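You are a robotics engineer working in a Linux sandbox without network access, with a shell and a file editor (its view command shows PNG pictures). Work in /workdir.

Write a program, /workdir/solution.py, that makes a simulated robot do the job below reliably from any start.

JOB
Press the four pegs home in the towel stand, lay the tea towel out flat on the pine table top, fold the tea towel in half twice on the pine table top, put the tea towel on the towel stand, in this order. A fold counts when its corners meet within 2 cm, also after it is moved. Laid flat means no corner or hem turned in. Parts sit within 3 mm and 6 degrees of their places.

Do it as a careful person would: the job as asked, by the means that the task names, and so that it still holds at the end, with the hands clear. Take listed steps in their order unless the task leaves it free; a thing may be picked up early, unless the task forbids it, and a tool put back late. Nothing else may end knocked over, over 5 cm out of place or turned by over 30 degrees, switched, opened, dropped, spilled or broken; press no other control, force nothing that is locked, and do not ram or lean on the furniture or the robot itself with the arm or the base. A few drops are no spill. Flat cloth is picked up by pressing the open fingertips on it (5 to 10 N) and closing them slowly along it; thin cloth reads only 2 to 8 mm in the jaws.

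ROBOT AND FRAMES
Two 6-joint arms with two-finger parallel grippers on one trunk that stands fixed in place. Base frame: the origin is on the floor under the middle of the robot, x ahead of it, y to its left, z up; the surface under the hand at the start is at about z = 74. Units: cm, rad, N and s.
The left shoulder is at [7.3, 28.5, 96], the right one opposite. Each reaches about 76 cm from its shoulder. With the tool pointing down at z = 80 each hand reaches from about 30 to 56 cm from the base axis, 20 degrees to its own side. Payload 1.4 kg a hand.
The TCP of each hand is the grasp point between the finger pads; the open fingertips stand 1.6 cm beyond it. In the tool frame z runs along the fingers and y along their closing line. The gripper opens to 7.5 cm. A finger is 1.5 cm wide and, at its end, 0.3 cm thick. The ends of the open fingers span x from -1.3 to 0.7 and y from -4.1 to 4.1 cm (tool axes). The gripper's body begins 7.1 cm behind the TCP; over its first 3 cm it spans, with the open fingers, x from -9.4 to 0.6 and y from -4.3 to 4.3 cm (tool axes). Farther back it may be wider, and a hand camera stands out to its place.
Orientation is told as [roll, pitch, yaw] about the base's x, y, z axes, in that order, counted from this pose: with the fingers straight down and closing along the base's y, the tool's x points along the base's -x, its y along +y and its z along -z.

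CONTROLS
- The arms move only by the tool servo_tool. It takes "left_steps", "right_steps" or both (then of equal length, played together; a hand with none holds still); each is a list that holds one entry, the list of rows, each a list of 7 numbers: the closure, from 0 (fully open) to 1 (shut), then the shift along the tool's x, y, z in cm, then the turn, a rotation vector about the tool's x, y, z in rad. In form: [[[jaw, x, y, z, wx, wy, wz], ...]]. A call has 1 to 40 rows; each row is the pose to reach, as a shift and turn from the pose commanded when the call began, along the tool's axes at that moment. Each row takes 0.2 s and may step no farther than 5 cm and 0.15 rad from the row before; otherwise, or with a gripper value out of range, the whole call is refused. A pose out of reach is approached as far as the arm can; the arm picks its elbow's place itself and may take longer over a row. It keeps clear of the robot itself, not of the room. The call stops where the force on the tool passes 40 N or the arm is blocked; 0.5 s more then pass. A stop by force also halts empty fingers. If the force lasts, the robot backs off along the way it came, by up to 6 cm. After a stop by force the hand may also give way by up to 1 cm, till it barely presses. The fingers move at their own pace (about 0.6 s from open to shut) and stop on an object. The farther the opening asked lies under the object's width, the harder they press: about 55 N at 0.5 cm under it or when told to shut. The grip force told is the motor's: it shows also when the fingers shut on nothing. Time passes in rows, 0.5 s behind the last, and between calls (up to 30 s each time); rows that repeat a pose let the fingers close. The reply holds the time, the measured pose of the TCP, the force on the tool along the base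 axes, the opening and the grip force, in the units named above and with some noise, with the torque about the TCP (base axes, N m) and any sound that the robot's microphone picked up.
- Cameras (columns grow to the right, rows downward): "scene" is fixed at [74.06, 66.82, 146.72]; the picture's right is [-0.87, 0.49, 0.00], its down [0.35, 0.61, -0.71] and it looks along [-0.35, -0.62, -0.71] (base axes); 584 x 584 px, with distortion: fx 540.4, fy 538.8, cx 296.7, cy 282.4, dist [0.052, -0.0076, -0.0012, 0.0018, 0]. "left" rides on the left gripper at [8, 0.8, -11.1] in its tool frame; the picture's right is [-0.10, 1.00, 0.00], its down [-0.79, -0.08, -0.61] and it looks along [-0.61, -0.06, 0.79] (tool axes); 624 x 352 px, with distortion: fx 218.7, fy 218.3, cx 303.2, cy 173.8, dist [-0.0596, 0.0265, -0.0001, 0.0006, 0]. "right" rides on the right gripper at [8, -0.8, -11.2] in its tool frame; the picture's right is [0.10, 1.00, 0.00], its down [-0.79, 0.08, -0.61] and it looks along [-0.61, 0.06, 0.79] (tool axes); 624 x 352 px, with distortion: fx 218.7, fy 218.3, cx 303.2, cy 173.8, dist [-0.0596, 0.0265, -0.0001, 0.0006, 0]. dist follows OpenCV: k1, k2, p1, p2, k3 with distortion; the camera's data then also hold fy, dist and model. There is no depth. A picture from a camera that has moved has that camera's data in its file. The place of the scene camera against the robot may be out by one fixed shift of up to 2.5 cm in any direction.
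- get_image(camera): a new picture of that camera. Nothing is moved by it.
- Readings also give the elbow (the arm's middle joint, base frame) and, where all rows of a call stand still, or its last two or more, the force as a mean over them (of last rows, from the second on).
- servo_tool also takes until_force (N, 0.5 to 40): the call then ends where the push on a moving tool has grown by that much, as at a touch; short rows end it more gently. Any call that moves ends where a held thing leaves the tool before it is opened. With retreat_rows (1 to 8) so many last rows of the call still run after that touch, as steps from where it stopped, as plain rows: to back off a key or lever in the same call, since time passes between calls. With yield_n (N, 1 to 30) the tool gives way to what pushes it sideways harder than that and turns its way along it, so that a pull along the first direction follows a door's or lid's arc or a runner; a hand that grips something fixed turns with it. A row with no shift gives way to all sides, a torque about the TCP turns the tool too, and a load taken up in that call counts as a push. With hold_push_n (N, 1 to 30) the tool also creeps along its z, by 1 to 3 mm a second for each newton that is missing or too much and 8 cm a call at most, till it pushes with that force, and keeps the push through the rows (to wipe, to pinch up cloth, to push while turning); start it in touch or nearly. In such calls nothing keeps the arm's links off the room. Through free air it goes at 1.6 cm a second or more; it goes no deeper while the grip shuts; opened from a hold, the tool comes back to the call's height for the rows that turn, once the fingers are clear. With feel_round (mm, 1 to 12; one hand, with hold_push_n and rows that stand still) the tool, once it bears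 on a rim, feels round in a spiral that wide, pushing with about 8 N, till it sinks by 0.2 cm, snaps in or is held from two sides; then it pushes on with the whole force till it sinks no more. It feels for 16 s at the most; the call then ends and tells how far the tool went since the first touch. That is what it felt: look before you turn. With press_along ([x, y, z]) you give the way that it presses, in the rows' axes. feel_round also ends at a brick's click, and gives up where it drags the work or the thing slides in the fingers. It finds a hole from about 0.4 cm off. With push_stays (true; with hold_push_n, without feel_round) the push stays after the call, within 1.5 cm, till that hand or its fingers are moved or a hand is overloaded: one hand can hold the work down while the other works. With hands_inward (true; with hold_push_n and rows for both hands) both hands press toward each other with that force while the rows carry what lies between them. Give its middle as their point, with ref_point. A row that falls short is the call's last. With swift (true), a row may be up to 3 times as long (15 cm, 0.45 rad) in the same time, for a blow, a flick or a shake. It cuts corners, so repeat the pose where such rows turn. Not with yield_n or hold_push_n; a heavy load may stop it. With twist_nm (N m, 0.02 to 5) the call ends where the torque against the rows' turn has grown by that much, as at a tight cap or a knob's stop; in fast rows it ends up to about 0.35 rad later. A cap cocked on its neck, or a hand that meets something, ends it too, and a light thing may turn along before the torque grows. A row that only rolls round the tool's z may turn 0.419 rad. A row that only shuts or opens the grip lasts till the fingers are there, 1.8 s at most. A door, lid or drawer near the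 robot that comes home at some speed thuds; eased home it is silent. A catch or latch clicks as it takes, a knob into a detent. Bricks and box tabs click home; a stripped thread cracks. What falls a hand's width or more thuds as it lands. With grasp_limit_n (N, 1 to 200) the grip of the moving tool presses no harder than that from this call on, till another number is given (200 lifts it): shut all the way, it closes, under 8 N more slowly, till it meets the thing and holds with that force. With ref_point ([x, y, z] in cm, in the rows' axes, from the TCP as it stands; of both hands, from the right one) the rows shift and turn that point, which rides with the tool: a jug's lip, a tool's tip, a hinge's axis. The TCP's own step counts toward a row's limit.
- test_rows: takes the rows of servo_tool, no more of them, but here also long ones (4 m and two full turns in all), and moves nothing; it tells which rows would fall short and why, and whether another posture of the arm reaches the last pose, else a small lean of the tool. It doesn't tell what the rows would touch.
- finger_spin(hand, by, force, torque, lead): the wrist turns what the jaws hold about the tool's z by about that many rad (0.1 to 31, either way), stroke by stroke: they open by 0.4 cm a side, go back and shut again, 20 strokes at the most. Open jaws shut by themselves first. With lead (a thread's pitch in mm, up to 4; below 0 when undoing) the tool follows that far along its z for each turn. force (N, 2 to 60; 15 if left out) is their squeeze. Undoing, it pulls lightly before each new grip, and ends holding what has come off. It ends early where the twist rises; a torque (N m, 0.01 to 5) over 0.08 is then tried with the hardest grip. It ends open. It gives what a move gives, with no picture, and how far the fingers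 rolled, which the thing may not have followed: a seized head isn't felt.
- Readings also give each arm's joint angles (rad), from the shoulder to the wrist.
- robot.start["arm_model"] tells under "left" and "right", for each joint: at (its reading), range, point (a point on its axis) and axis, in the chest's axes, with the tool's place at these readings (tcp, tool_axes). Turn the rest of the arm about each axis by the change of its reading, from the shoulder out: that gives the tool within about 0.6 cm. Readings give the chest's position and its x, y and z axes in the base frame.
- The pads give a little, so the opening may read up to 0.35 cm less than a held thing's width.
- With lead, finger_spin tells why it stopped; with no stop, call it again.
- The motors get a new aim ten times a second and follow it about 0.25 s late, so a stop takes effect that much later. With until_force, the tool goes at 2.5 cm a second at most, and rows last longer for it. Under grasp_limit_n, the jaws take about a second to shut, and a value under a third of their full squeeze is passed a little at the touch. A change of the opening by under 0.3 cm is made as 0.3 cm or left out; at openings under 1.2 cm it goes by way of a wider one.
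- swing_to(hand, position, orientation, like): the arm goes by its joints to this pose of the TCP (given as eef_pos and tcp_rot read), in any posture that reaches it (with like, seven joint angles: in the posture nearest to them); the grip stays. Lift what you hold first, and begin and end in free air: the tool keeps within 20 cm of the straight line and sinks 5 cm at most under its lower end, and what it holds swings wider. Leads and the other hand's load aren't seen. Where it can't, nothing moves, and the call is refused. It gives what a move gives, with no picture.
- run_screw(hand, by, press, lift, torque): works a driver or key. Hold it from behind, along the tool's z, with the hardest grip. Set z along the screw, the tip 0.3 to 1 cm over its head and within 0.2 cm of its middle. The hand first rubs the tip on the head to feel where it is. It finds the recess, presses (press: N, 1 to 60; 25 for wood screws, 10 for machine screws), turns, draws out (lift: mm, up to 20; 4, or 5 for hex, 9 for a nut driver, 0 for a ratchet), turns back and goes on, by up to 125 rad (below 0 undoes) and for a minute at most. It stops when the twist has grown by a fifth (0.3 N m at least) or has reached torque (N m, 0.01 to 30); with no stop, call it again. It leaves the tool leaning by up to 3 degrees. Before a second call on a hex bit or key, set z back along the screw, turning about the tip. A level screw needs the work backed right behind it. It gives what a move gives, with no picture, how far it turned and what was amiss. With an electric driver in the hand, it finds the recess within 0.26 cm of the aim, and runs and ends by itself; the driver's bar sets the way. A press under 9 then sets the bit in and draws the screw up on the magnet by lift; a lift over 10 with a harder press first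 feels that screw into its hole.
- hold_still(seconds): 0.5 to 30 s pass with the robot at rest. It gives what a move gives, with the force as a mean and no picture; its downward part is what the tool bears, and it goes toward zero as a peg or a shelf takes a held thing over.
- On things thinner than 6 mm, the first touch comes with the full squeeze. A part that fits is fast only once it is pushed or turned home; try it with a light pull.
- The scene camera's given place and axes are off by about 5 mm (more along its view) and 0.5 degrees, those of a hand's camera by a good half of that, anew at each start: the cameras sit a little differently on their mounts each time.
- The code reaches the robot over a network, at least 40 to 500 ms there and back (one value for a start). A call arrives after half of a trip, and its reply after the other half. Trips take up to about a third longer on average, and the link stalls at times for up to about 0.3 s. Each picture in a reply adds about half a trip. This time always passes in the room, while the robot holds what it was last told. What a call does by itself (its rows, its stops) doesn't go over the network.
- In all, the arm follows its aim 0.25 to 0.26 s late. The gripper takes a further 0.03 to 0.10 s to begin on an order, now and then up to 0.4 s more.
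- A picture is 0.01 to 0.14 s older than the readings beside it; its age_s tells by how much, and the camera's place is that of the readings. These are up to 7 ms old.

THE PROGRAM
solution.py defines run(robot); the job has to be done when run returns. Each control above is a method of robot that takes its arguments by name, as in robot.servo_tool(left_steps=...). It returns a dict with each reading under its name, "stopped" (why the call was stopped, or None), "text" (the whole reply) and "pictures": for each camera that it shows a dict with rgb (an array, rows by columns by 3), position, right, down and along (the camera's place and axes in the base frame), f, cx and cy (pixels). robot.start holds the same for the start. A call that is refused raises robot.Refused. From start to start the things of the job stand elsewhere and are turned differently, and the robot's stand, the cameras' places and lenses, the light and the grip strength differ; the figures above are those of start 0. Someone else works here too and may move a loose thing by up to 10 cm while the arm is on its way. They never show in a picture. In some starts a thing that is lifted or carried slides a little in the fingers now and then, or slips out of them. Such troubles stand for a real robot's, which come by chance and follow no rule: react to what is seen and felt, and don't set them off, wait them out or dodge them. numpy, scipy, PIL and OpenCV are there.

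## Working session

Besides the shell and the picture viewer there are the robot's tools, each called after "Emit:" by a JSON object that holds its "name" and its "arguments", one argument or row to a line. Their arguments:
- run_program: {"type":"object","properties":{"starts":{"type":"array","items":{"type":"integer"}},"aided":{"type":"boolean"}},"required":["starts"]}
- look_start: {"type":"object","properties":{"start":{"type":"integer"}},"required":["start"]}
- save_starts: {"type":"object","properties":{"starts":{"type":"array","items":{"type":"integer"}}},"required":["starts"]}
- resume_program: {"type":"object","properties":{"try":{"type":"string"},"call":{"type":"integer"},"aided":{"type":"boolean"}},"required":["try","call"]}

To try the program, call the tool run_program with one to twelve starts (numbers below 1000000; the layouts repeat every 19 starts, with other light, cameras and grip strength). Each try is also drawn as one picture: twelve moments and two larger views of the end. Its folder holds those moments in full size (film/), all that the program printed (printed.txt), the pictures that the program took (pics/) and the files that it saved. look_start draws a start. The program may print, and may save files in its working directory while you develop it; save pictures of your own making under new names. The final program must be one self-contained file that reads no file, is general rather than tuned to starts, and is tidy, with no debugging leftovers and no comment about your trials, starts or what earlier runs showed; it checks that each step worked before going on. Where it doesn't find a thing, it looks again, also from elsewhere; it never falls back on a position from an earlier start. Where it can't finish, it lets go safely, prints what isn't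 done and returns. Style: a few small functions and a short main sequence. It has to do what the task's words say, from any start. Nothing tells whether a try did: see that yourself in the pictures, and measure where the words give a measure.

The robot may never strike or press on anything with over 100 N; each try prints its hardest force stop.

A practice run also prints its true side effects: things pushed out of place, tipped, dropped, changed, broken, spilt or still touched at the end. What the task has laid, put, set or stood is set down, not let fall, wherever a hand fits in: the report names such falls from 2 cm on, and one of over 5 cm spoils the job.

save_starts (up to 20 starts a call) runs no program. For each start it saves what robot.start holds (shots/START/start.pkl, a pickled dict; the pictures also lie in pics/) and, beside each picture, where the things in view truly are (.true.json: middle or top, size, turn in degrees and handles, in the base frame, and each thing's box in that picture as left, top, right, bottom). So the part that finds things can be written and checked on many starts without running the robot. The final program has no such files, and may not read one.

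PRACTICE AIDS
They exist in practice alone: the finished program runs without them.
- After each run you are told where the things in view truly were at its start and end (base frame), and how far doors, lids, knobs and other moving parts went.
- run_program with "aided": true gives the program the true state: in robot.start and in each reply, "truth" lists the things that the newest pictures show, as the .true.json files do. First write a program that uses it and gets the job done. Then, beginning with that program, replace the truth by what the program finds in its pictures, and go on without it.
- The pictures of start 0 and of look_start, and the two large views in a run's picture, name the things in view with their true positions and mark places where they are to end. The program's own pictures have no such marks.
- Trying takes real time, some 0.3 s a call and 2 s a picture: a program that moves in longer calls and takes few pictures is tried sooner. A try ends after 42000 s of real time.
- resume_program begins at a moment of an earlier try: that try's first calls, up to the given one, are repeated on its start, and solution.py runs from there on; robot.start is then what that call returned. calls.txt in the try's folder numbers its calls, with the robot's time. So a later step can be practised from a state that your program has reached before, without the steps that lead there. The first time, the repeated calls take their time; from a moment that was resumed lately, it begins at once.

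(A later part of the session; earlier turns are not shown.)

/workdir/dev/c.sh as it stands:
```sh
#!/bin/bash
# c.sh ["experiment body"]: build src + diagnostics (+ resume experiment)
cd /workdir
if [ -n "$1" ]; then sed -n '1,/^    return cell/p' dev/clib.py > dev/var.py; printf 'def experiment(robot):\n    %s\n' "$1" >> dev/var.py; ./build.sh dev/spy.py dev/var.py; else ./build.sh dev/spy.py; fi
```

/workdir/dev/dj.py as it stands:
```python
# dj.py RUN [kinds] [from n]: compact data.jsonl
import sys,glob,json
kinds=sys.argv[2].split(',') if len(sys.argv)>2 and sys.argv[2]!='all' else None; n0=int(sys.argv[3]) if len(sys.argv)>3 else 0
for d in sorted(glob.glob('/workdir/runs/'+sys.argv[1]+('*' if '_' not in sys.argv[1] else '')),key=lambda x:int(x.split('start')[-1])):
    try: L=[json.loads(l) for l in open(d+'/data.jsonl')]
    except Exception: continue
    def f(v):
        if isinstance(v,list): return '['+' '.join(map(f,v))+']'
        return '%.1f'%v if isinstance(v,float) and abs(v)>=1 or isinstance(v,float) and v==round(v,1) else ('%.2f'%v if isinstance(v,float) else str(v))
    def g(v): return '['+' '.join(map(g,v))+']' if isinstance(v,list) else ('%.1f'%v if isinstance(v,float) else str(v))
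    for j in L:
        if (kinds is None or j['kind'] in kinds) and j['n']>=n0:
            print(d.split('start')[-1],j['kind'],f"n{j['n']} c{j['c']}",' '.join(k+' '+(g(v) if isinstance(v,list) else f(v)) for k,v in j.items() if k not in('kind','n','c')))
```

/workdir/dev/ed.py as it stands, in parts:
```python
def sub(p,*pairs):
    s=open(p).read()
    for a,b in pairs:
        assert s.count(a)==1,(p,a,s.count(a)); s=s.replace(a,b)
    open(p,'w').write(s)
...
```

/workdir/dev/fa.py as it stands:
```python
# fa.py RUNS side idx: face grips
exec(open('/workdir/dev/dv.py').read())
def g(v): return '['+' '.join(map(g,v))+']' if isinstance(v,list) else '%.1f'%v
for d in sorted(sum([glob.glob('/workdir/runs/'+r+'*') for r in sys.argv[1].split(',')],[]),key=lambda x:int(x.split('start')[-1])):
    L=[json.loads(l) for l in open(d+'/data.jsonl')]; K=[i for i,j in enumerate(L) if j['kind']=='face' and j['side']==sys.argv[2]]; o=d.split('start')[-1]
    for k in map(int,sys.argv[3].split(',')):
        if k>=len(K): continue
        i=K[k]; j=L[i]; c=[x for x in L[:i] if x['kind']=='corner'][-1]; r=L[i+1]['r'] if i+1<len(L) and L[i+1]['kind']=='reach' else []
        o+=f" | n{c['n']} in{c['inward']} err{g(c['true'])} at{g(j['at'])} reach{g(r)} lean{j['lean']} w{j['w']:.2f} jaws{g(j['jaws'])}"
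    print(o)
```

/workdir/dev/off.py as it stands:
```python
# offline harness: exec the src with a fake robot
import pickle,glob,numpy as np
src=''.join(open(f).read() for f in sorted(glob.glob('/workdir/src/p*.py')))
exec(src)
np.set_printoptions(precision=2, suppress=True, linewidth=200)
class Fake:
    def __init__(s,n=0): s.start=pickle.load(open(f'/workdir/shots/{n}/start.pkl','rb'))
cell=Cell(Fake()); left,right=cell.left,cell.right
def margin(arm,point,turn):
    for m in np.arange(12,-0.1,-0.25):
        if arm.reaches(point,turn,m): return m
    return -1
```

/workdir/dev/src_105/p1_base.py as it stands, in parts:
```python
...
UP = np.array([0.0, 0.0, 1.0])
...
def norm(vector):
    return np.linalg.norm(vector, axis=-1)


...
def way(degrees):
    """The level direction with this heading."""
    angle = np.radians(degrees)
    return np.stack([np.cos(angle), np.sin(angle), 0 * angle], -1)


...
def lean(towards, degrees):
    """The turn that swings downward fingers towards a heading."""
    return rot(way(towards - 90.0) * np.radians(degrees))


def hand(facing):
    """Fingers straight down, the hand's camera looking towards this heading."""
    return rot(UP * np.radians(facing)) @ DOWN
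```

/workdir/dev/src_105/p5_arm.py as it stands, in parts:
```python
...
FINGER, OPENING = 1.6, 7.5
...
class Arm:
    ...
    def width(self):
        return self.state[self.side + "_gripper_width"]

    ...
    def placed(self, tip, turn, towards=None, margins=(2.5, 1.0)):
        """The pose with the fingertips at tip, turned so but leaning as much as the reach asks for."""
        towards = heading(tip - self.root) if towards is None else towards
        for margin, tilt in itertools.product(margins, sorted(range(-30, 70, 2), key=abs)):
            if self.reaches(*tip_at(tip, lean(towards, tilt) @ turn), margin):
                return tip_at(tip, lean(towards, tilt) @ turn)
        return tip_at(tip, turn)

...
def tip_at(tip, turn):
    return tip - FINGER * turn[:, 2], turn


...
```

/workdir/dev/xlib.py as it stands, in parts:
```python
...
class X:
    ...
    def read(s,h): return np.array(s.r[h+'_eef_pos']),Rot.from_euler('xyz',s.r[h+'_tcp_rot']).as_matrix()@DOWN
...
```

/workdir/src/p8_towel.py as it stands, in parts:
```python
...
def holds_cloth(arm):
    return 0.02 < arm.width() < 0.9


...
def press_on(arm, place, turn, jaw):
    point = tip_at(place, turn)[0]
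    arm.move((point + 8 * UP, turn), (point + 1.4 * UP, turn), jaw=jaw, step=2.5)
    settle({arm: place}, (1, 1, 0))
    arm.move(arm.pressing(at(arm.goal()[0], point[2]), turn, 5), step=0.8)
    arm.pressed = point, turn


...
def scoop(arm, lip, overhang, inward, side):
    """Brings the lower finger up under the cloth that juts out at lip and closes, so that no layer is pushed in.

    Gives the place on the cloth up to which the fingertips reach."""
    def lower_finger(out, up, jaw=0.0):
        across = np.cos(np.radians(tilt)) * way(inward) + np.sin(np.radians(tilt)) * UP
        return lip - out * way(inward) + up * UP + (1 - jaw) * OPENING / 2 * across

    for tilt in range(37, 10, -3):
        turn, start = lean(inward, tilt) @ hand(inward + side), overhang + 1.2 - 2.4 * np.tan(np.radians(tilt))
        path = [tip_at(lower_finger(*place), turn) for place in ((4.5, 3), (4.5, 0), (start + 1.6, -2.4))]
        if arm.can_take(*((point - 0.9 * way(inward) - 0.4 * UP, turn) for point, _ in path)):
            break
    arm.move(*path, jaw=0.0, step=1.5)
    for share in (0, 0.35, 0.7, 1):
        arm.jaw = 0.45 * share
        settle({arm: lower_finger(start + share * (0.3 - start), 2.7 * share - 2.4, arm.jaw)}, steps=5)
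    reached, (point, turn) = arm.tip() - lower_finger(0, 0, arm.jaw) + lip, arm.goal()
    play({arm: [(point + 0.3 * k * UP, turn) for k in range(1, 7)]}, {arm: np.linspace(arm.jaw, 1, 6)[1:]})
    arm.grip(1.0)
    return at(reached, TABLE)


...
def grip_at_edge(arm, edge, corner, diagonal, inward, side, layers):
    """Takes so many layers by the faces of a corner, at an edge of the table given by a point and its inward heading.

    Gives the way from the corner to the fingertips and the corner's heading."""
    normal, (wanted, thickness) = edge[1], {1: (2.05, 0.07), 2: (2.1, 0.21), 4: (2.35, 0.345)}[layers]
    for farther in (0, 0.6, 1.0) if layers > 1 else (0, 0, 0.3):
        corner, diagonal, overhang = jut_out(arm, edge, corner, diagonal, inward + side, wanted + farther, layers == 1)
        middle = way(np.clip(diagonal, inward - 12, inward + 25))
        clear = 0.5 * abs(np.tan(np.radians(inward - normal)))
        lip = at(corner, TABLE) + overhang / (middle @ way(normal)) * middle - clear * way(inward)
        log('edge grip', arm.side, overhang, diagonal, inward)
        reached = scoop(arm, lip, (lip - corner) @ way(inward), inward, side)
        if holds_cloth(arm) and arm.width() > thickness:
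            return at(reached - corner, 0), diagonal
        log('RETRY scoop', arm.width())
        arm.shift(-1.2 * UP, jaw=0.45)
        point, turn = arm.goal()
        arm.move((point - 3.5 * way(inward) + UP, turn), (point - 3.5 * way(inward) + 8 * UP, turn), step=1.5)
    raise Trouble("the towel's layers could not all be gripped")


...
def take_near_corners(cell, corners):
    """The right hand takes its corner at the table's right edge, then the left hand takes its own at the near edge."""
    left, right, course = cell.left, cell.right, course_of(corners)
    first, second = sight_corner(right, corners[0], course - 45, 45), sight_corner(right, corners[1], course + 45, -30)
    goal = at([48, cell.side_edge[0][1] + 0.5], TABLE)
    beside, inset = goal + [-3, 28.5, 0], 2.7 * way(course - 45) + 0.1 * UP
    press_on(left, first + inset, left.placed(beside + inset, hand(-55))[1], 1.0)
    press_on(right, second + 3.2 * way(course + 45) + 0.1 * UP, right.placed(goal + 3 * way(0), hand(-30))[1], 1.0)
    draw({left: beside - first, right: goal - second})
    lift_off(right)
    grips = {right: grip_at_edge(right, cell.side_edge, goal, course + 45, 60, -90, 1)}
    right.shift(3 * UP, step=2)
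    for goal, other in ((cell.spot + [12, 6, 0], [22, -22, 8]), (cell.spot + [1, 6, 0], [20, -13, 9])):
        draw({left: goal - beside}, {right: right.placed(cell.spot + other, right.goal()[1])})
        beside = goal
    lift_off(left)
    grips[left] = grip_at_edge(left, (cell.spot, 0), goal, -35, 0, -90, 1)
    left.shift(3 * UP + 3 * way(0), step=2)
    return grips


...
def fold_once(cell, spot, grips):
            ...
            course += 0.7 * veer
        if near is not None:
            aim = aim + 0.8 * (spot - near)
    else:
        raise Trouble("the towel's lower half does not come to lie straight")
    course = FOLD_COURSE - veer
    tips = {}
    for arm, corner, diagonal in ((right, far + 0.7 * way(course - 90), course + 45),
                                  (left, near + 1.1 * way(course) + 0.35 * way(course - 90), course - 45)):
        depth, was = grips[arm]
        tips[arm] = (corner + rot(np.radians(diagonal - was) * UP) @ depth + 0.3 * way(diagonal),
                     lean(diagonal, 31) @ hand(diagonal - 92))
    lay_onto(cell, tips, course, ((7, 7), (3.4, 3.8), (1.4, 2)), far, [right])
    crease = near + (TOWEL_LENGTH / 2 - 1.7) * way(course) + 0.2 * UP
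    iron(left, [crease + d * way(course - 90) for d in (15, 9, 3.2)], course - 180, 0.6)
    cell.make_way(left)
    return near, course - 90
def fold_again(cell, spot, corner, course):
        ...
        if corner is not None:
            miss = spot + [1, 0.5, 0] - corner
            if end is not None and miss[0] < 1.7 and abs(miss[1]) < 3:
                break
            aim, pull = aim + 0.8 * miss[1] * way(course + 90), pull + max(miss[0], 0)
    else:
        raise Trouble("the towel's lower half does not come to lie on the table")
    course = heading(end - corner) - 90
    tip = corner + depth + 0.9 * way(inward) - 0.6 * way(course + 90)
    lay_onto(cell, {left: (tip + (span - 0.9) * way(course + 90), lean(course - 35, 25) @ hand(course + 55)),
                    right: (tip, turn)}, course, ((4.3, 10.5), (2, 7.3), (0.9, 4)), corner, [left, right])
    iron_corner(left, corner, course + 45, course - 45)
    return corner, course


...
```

```bash
cd /workdir; for s in 107 109 129 108; do python3 dev/dj.py 107_start$s corner,release,flop | grep -B4 -A2 "which BC jaws" | head -7 | cut -c1-210; done; grep -B6 -A6 "close look" runs/107_start129/log.txt | head -14 | cut -c1-200
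```

```text
107 corner n105 c425 which A inward -32 found [27.0 -1.9] true [[-0.0 0.4 0.2]]
107 corner n108 c444 which D inward 25 found [30.0 -7.1] true [[0.3 0.2 0.1]]
107 corner n109 c446 which C inward 115 found [62.1 -18.2] true [[-0.3 0.4 0.1]]
107 corner n110 c449 which BC inward 116 found [61.3 -19.6] true [[3.4 -1.9 3.8] [-0.2 -0.2 0.1]]
107 release n111 c456 side right which BC jaws [[-0.4 0.3 -2.0] [2.7 -3.0 -0.8]] at [[-0.8 0.1 3.8] [-3.6 -0.8 0.1]] h 2.0 miss [-0.0 0.1 0.2] t 69 lean 39
107 release n112 c458 side left which AD jaws [[0.4 0.3 -1.6] [-0.2 -2.9 0.1]] at [[-0.6 0.4 3.2] [-2.4 -0.2 0.1]] h 1.7 miss [0.1 -0.1 -0.1] t 24 lean 31
107 flop n114 c467 opened [[-0.3 -1.5 -0.5] [0.4 -1.0 -0.6] [0.0 0.0 0.0] [0.0 0.0 0.0]] backed [[-0.9 -0.8 -2.4] [-0.2 -1.4 -1.7] [0.0 0.0 0.0] [0.0 0.0 0.0]]
109 corner n106 c414 which A inward -31 found [27.3 -1.4] true [[0.3 0.4 0.2]]
109 corner n109 c434 which D inward 25 found [30.8 -8.1] true [[0.4 0.5 0.1]]
109 corner n110 c436 which C inward 115 found [63.5 -18.0] true [[-0.2 0.4 0.1]]
109 corner n111 c439 which BC inward 118 found [62.8 -19.5] true [[3.2 -1.8 3.6] [0.2 -0.3 0.1]]
109 release n112 c445 side right which BC jaws [[-0.1 0.3 -1.5] [2.8 -2.4 -0.9]] at [[-0.8 0.2 3.0] [-3.4 -0.7 0.1]] h 1.7 miss [-0.0 0.2 -0.1] t 64 lean 40
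109 release n113 c447 side left which AD jaws [[0.3 0.3 -1.2] [-0.1 -3.0 0.0]] at [[-0.4 0.3 2.9] [-2.6 -0.1 0.1]] h 1.7 miss [-0.0 -0.1 -0.1] t 27 lean 31
109 flop n115 c456 opened [[-0.1 -1.9 -0.5] [0.6 0.7 0.0] [0.0 0.0 0.0] [0.2 -0.1 0.0]] backed [[-1.0 -0.6 -2.1] [-0.1 -3.3 -2.3] [-0.1 0.0 0.0] [-0.4 -0.1 0.0]]
108 corner n110 c451 which C inward 115 found [65.8 -15.6] true [[0.0 0.4 0.1]]
108 corner n111 c455 which D inward 25 found [29.0 -8.0] true [[-0.1 0.5 0.1]]
108 corner n112 c457 which C inward 115 found [60.8 -19.8] true [[0.0 0.5 0.1]]
108 corner n113 c460 which BC inward 115 found [60.5 -19.6] true [[1.8 -0.3 3.9] [-0.3 0.3 0.1]]
108 release n114 c465 side right which BC jaws [[0.2 0.1 -2.0] [1.8 -2.4 -0.0]] at [[-1.4 0.2 3.4] [-2.2 -0.9 0.1]] h 1.9 miss [-0.1 0.1 0.1] t 66 lean 39
108 release n115 c467 side left which AD jaws [[0.5 -0.0 -1.7] [-0.2 -3.4 -0.0]] at [[-0.9 0.5 3.3] [-3.0 -0.2 0.1]] h 1.8 miss [-0.0 0.0 0.0] t 23 lean 31
108 flop n117 c476 opened [[-0.4 -0.7 -0.6] [0.6 -0.1 -1.5] [0.0 0.0 0.0] [0.0 0.1 0.0]] backed [[-0.8 -0.9 -2.0] [0.2 -0.7 -1.5] [0.0 0.0 0.0] [0.0 0.0 0.0]]
 338.8 c244 p63 room [29.12, -7.5, 74.0] [48.0, -44.84, 74.0]
 382.4 c275 p72 edge grip right 2.19 63.21 60
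 435.7 c318 p82 edge grip left 1.95 -36.54 0
 515.9 c370 p94 edge grip right 1.73 61.88 60
 564.9 c409 p104 edge grip left 1.79 -22.45 0
 585.2 c424 p106   width [0.19, 0.16] [0.16, 0.16] 53.2 35.9
 603.5 c433 p109 close look True -3.34 -0.02
 669.5 c476 p119 edge grip right 1.75 25.98 0
 703.3 c499 p123   width [0.59, 0.24] [0.16, 0.24] 53.1 38.1
 704.8 c502 p125 span 16.21
 727.5 c512 p128 close look True 0.06 0.82
 782.5 c555 p141 edge grip left 2.37 26.87 15
 796.9 c568 p143 RETRY scoop 0.27
 815.7 c583 p147 edge grip left 3.27 26.87 15
```

```bash
cd /workdir; python3 dev/fa.py 107 right 1 | grep -E "^(112|109|111)"; cat > dev/f4.py <<'EOF'
# f4.py RUNS: stack grip
exec(open('/workdir/dev/dv.py').read())
def g(v): return '['+' '.join(map(g,v))+']' if np.ndim(v) else '%.1f'%v
for d in sorted(sum([glob.glob('/workdir/runs/'+r+'*') for r in sys.argv[1].split(',')],[]),key=lambda x:int(x.split('start')[-1])):
    L=[json.loads(l) for l in open(d+'/data.jsonl')]; K=[i for i,j in enumerate(L) if j['kind']=='face' and len(j['at'])==4]
    if not K: continue
    j=L[K[0]]; a=np.array(j['at']); q=np.array(j['jaws']); r=L[K[0]+1]['r']; E=[x for x in L if x['kind']=='end']; I=[x for x in L if x['kind']=='iron2']
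    if len(q)<4: continue
    print(d.split('start')[-1],'n%d'%j['n'],'lean',j['lean'],'out',g(-a[:,0]),'z',g(a[:,2]),'side',g(a[:,1]),'reach',g(r),'depth',g(-q[:,2]),'loss',g(q[:,2]-a[:,0]),'%.1f>%.1f'%(I[0]['w1'],E[0]['worst']) if E else '')
EOF
python3 dev/f4.py 105,106,107
```

```text
109 | n96 in61 err[[0.1 -0.3 0.1]] at[[-1.6 -0.3 0.1]] reach[-0.5 0.0] lean37 w0.18 jaws[[-0.3 0.1 -1.4]]
111 | n95 in60 err[[0.2 0.1 0.1]] at[[-1.6 0.1 0.1]] reach[-0.3 0.0] lean37 w0.16 jaws[[-0.1 0.0 -1.5]]
112 | n98 in60 err[[-0.2 0.1 0.1]] at[[-1.9 0.1 0.1]] reach[-0.2 0.1] lean37 w0.09 jaws[[-0.1 0.1 -0.5]]
83 n146 lean 37 out [2.6 1.8 2.2 1.9] z [0.5 -1.1 -0.3 0.4] side [-0.1 -0.5 0.6 -0.0] reach [-0.3 0.1] depth [3.5 0.5 2.6 2.7] loss [-0.9 1.3 -0.4 -0.8] 1.0>2.2
84 n149 lean 31 out [2.8 2.2 2.5 2.4] z [0.1 -0.9 -0.6 0.0] side [0.1 0.3 0.6 0.4] reach [-0.3 0.0] depth [3.8 1.4 3.2 3.4] loss [-1.0 0.8 -0.6 -1.0] 0.7>0.7
85 n147 lean 31 out [2.5 1.5 1.4 1.9] z [0.1 -0.3 -0.2 -0.3] side [-0.3 -0.3 1.9 -0.1] reach [-0.4 -0.1] depth [3.2 1.1 1.6 2.4] loss [-0.8 0.5 -0.2 -0.5] 2.5>2.7
86 n145 lean 31 out [2.3 2.0 2.1 1.8] z [0.6 -0.6 -0.3 0.5] side [0.3 1.1 1.6 1.6] reach [-0.3 -0.0] depth [2.9 1.7 2.2 2.3] loss [-0.7 0.3 -0.1 -0.5] 1.4>1.7
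87 n148 lean 37 out [2.6 1.8 2.5 2.2] z [0.6 -0.5 0.0 0.5] side [-0.3 -0.2 0.2 -0.2] reach [-0.3 -0.1] depth [3.2 1.4 2.5 2.6] loss [-0.6 0.4 -0.1 -0.5] 0.9>1.1
88 n146 lean 37 out [2.8 2.4 2.6 2.8] z [0.4 -0.4 -0.3 0.0] side [-0.5 0.1 -0.1 0.5] reach [-0.6 0.1] depth [3.2 2.0 2.3 2.8] loss [-0.4 0.3 0.3 -0.1] 1.0>1.1
90 n145 lean 37 out [2.1 0.9 2.5 2.3] z [0.5 0.0 0.0 0.5] side [1.0 0.6 0.6 0.3] reach [-0.2 0.1] depth [2.5 0.4 2.1 2.6] loss [-0.4 0.5 0.4 -0.3] 1.7>1.6
92 n142 lean 37 out [1.9 1.6 1.6 -0.3] z [0.7 -0.4 -0.2 0.3] side [-0.5 -0.3 -0.2 0.6] reach [-0.3 -0.1] depth [2.8 1.4 1.9 0.1] loss [-0.9 0.2 -0.3 -0.5] 2.5>2.8
93 n150 lean 31 out [2.0 -0.2 1.7 2.2] z [0.5 0.1 0.0 0.3] side [1.1 0.9 0.3 0.2] reach [-0.3 -0.0] depth [2.8 -0.3 1.7 2.7] loss [-0.8 0.1 0.0 -0.6] 2.3>2.6
94 n145 lean 37 out [2.0 1.6 1.0 1.4] z [0.5 -0.1 0.2 0.5] side [-0.1 0.4 1.4 1.5] reach [-0.5 -0.1] depth [2.6 1.3 1.2 1.9] loss [-0.6 0.3 -0.2 -0.4] 1.8>2.1
95 n145 lean 37 out [1.6 1.3 2.0 1.9] z [0.7 0.0 0.2 0.4] side [0.4 0.2 0.5 0.7] reach [-0.5 0.0] depth [1.9 0.9 1.8 2.1] loss [-0.4 0.4 0.1 -0.3] 0.8>0.9
96 n147 lean 28 out [1.7 0.6 1.9 2.0] z [0.6 0.0 -0.1 0.2] side [0.5 1.9 0.5 0.7] reach [-0.4 -0.0] depth [2.7 -1.6 1.8 2.6] loss [-1.1 2.2 0.2 -0.6] 1.9>25.5
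97 n145 lean 37 out [2.6 2.0 2.2 2.0] z [0.3 -0.8 -0.3 0.0] side [-0.2 -0.3 0.3 1.3] reach [-0.3 -0.2] depth [3.3 0.6 2.3 2.4] loss [-0.6 1.4 -0.1 -0.4] 1.6>2.3
99 n172 lean 37 out [2.5 2.1 1.6 1.8] z [0.3 -0.3 0.1 0.2] side [-0.1 -0.7 -0.1 1.1] reach [-0.5 0.0] depth [2.7 1.6 1.4 1.9] loss [-0.2 0.5 0.2 -0.1] 1.8>1.6
100 n147 lean 31 out [2.5 1.9 2.7 2.1] z [0.6 -0.2 -0.1 0.4] side [0.2 -0.5 0.2 0.3] reach [-0.4 -0.1] depth [3.0 1.2 2.5 2.4] loss [-0.5 0.6 0.3 -0.4] 1.2>1.1
101 n148 lean 34 out [2.7 2.2 2.5 2.1] z [0.5 -0.7 -0.2 0.5] side [-0.8 -0.6 -0.1 0.6] reach [-0.2 -0.1] depth [3.5 2.3 2.7 2.7] loss [-0.8 -0.1 -0.2 -0.6] 1.5>1.7
103 n147 lean 28 out [2.6 2.1 2.9 2.8] z [0.5 -0.5 -0.1 0.1] side [-0.3 0.2 -0.2 0.1] reach [-0.2 -0.1] depth [4.0 1.3 3.2 3.7] loss [-1.4 0.8 -0.4 -1.0] 0.9>1.1
104 n170 lean 34 out [2.2 1.0 1.7 1.2] z [0.7 0.0 0.2 0.4] side [0.4 -2.0 -0.5 0.5] reach [-0.5 0.1] depth [2.6 0.7 1.6 1.6] loss [-0.5 0.4 0.1 -0.4] 2.7>2.6
106 n146 lean 37 out [2.9 2.0 2.6 2.2] z [0.4 -0.4 -0.4 0.2] side [-0.9 -1.9 -1.0 -0.7] reach [-0.3 -0.0] depth [3.5 1.4 2.6 2.7] loss [-0.5 0.6 0.1 -0.4] 1.4>1.2
107 n144 lean 37 out [2.6 2.2 2.1 1.9] z [-0.4 -1.2 -0.6 -0.3] side [-0.4 0.7 0.8 1.4] reach [-0.3 0.2] depth [3.7 1.3 2.6 2.8] loss [-1.1 0.9 -0.6 -0.8] 1.9>1.7
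108 n147 lean 31 out [2.7 2.4 2.8 2.0] z [0.3 -1.5 -0.6 -0.1] side [-0.5 -0.4 0.1 0.3] reach [-0.3 0.1] depth [3.6 0.7 2.9 2.8] loss [-0.9 1.7 -0.1 -0.7] 1.0>2.5
109 n145 lean 34 out [2.3 2.2 2.0 2.2] z [0.4 -0.3 0.2 -0.2] side [-0.4 -0.6 -1.1 1.3] reach [-0.3 -0.1] depth [3.1 1.9 2.2 2.8] loss [-0.8 0.3 -0.2 -0.6] 2.4>2.8
111 n146 lean 37 out [2.7 2.6 2.7 2.1] z [0.6 -0.8 -0.5 0.2] side [-0.9 -0.8 -0.4 0.5] reach [-0.3 0.1] depth [3.5 1.6 3.0 2.6] loss [-0.8 1.0 -0.3 -0.5] 1.6>1.8
112 n147 lean 31 out [1.9 0.9 2.5 2.1] z [0.6 -0.3 -0.2 0.4] side [-0.0 0.7 -0.2 -0.1] reach [-0.1 -0.1] depth [2.8 0.7 2.2 2.8] loss [-0.9 0.2 0.4 -0.7] 1.9>1.8
113 n148 lean 37 out [1.6 2.1 2.0 1.1] z [0.6 -0.5 -0.1 0.5] side [-0.5 -0.2 -0.2 1.1] reach [-0.4 0.1] depth [2.1 1.8 2.2 1.5] loss [-0.5 0.3 -0.2 -0.4] 1.7>1.5
116 n146 lean 37 out [2.4 2.1 2.4 2.1] z [0.1 -1.4 -0.7 0.0] side [-0.1 0.3 0.8 0.9] reach [-0.2 -0.1] depth [3.2 0.6 2.6 2.7] loss [-0.8 1.5 -0.2 -0.5] 1.1>2.0
117 n149 lean 37 out [2.1 2.0 1.9 1.7] z [0.7 -0.4 0.0 0.2] side [-0.4 0.1 -0.1 1.1] reach [-0.4 0.0] depth [2.5 1.7 1.9 1.9] loss [-0.4 0.3 -0.0 -0.2] 1.6>1.9
129 n143 lean 37 out [2.5 1.6 1.5 1.0] z [-0.6 -0.3 0.1 0.5] side [-0.3 1.5 2.9 2.7] reach [-0.3 -0.2] depth [2.8 1.5 1.3 1.2] loss [-0.3 0.1 0.2 -0.1] 3.5>4.5
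```

```bash
cd /workdir; cat > /tmp/e.py <<'EOF'
exec(open('dev/ed.py').read())
sub('src/p8_towel.py',
 ("near + 1.1 * way(course) + 0.35 * way(course - 90), course - 45","near + 2.2 * way(course), course - 45"),
 ("0.9 * way(inward) - 0.6 * way(course + 90)","0.9 * way(inward) - 0.5 * way(course + 90)"),
 ("normal, (wanted, thickness) = edge[1], {1: (2.05, 0.07), 2: (2.1, 0.21), 4: (2.35, 0.345)}[layers]\n    for farther in (0, 0.6, 1.0) if layers > 1 else (0, 0, 0.3):\n",
  "normal = edge[1]\n    for wanted in (2.05, 2.05, 2.4):\n"),
 ("wanted + farther, layers == 1)","wanted, layers == 1)"),
 ("if holds_cloth(arm) and arm.width() > thickness:","if holds_cloth(arm):"),
 ('''        turn, start = lean(inward, tilt) @ hand(inward + side), overhang + 1.2 - 2.4 * np.tan(np.radians(tilt))
        path = [tip_at(lower_finger(*place), turn) for place in ((4.5, 3), (4.5, 0), (start + 1.6, -2.4))]
''','''        turn, below = lean(inward, tilt) @ hand(inward + side), np.clip(OPENING * np.sin(np.radians(tilt)) - 1.2, 2, 3.2)
        start = max(overhang + 1.2 - below * np.tan(np.radians(tilt)), 1.0)
        path = [tip_at(lower_finger(*place), turn) for place in ((4.5, 3), (4.5, 0), (start + 1.6, -below))]
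'''),
 ("lower_finger(start + share * (0.3 - start), 2.7 * share - 2.4, arm.jaw)","lower_finger(start + share ** 2 * (0.3 - start), (below + 0.3) * share - below, arm.jaw)"),
 ('''    beside, inset = goal + [-3, 28.5, 0], 2.7 * way(course - 45) + 0.1 * UP
    press_on(left, first + inset, left.placed(beside + inset, hand(-55))[1], 1.0)
''','''    beside, inset = goal + [-3, 28.5, 0], 3.0 * way(course - 45) + 0.1 * UP
    farthest = max(first, beside, key=lambda place: norm(place - left.root))
    press_on(left, first + inset, left.placed(farthest + inset, hand(-135), margins=[3.0])[1], 1.0)
'''),
)
EOF
python3 /tmp/e.py; cat > /tmp/a.py <<'EOF'
exec(open('/workdir/dev/off.py').read())
for f in (-55,-120,-135,-145):
  for tw in ([0,0,0],[0,3,0],[0,-3,0]):
    left.twist=np.radians(tw); p,t=left.placed(np.array([46,-18.5,74.1]),hand(f),margins=[3.0]); print(f,tw,np.degrees(np.arccos(-t[2,2])).round(),[margin(left,*tip_at(np.array([x,y,74.1]),t)) for x,y in((46,-18.5),(44,-3),(33,-3))])
EOF
python3 /tmp/a.py; dev/c.sh
```

```text
-55 [0, 0, 0] 40.0 [np.float64(3.5), np.float64(12.0), np.float64(12.0)]
-55 [0, 3, 0] 38.0 [np.float64(3.5), np.float64(12.0), np.float64(12.0)]
-55 [0, -3, 0] 42.0 [np.float64(3.5), np.float64(12.0), np.float64(12.0)]
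-120 [0, 0, 0] 34.0 [np.float64(3.25), np.float64(12.0), np.float64(12.0)]
-120 [0, 3, 0] 32.0 [np.float64(3.25), np.float64(12.0), np.float64(12.0)]
-120 [0, -3, 0] 36.0 [np.float64(3.25), np.float64(12.0), np.float64(12.0)]
-135 [0, 0, 0] 32.0 [np.float64(3.5), np.float64(12.0), np.float64(12.0)]
-135 [0, 3, 0] 30.0 [np.float64(3.5), np.float64(12.0), np.float64(12.0)]
-135 [0, -3, 0] 34.0 [np.float64(3.5), np.float64(12.0), np.float64(12.0)]
-145 [0, 0, 0] 30.0 [np.float64(3.25), np.float64(12.0), np.float64(12.0)]
-145 [0, 3, 0] 28.0 [np.float64(3.25), np.float64(12.0), np.float64(12.0)]
-145 [0, -3, 0] 32.0 [np.float64(3.25), np.float64(12.0), np.float64(12.0)]
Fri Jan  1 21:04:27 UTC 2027
```

```bash
cd /workdir; wc -l src/*.py solution.py
```

```text
    79 src/p1_base.py
    93 src/p2_view.py
   114 src/p3_find.py
    81 src/p4_cloth.py
   192 src/p5_arm.py
    91 src/p6_cell.py
   195 src/p7_pegs.py
   441 src/p8_towel.py
    15 src/p9_main.py
  1433 solution.py
  2734 total
```

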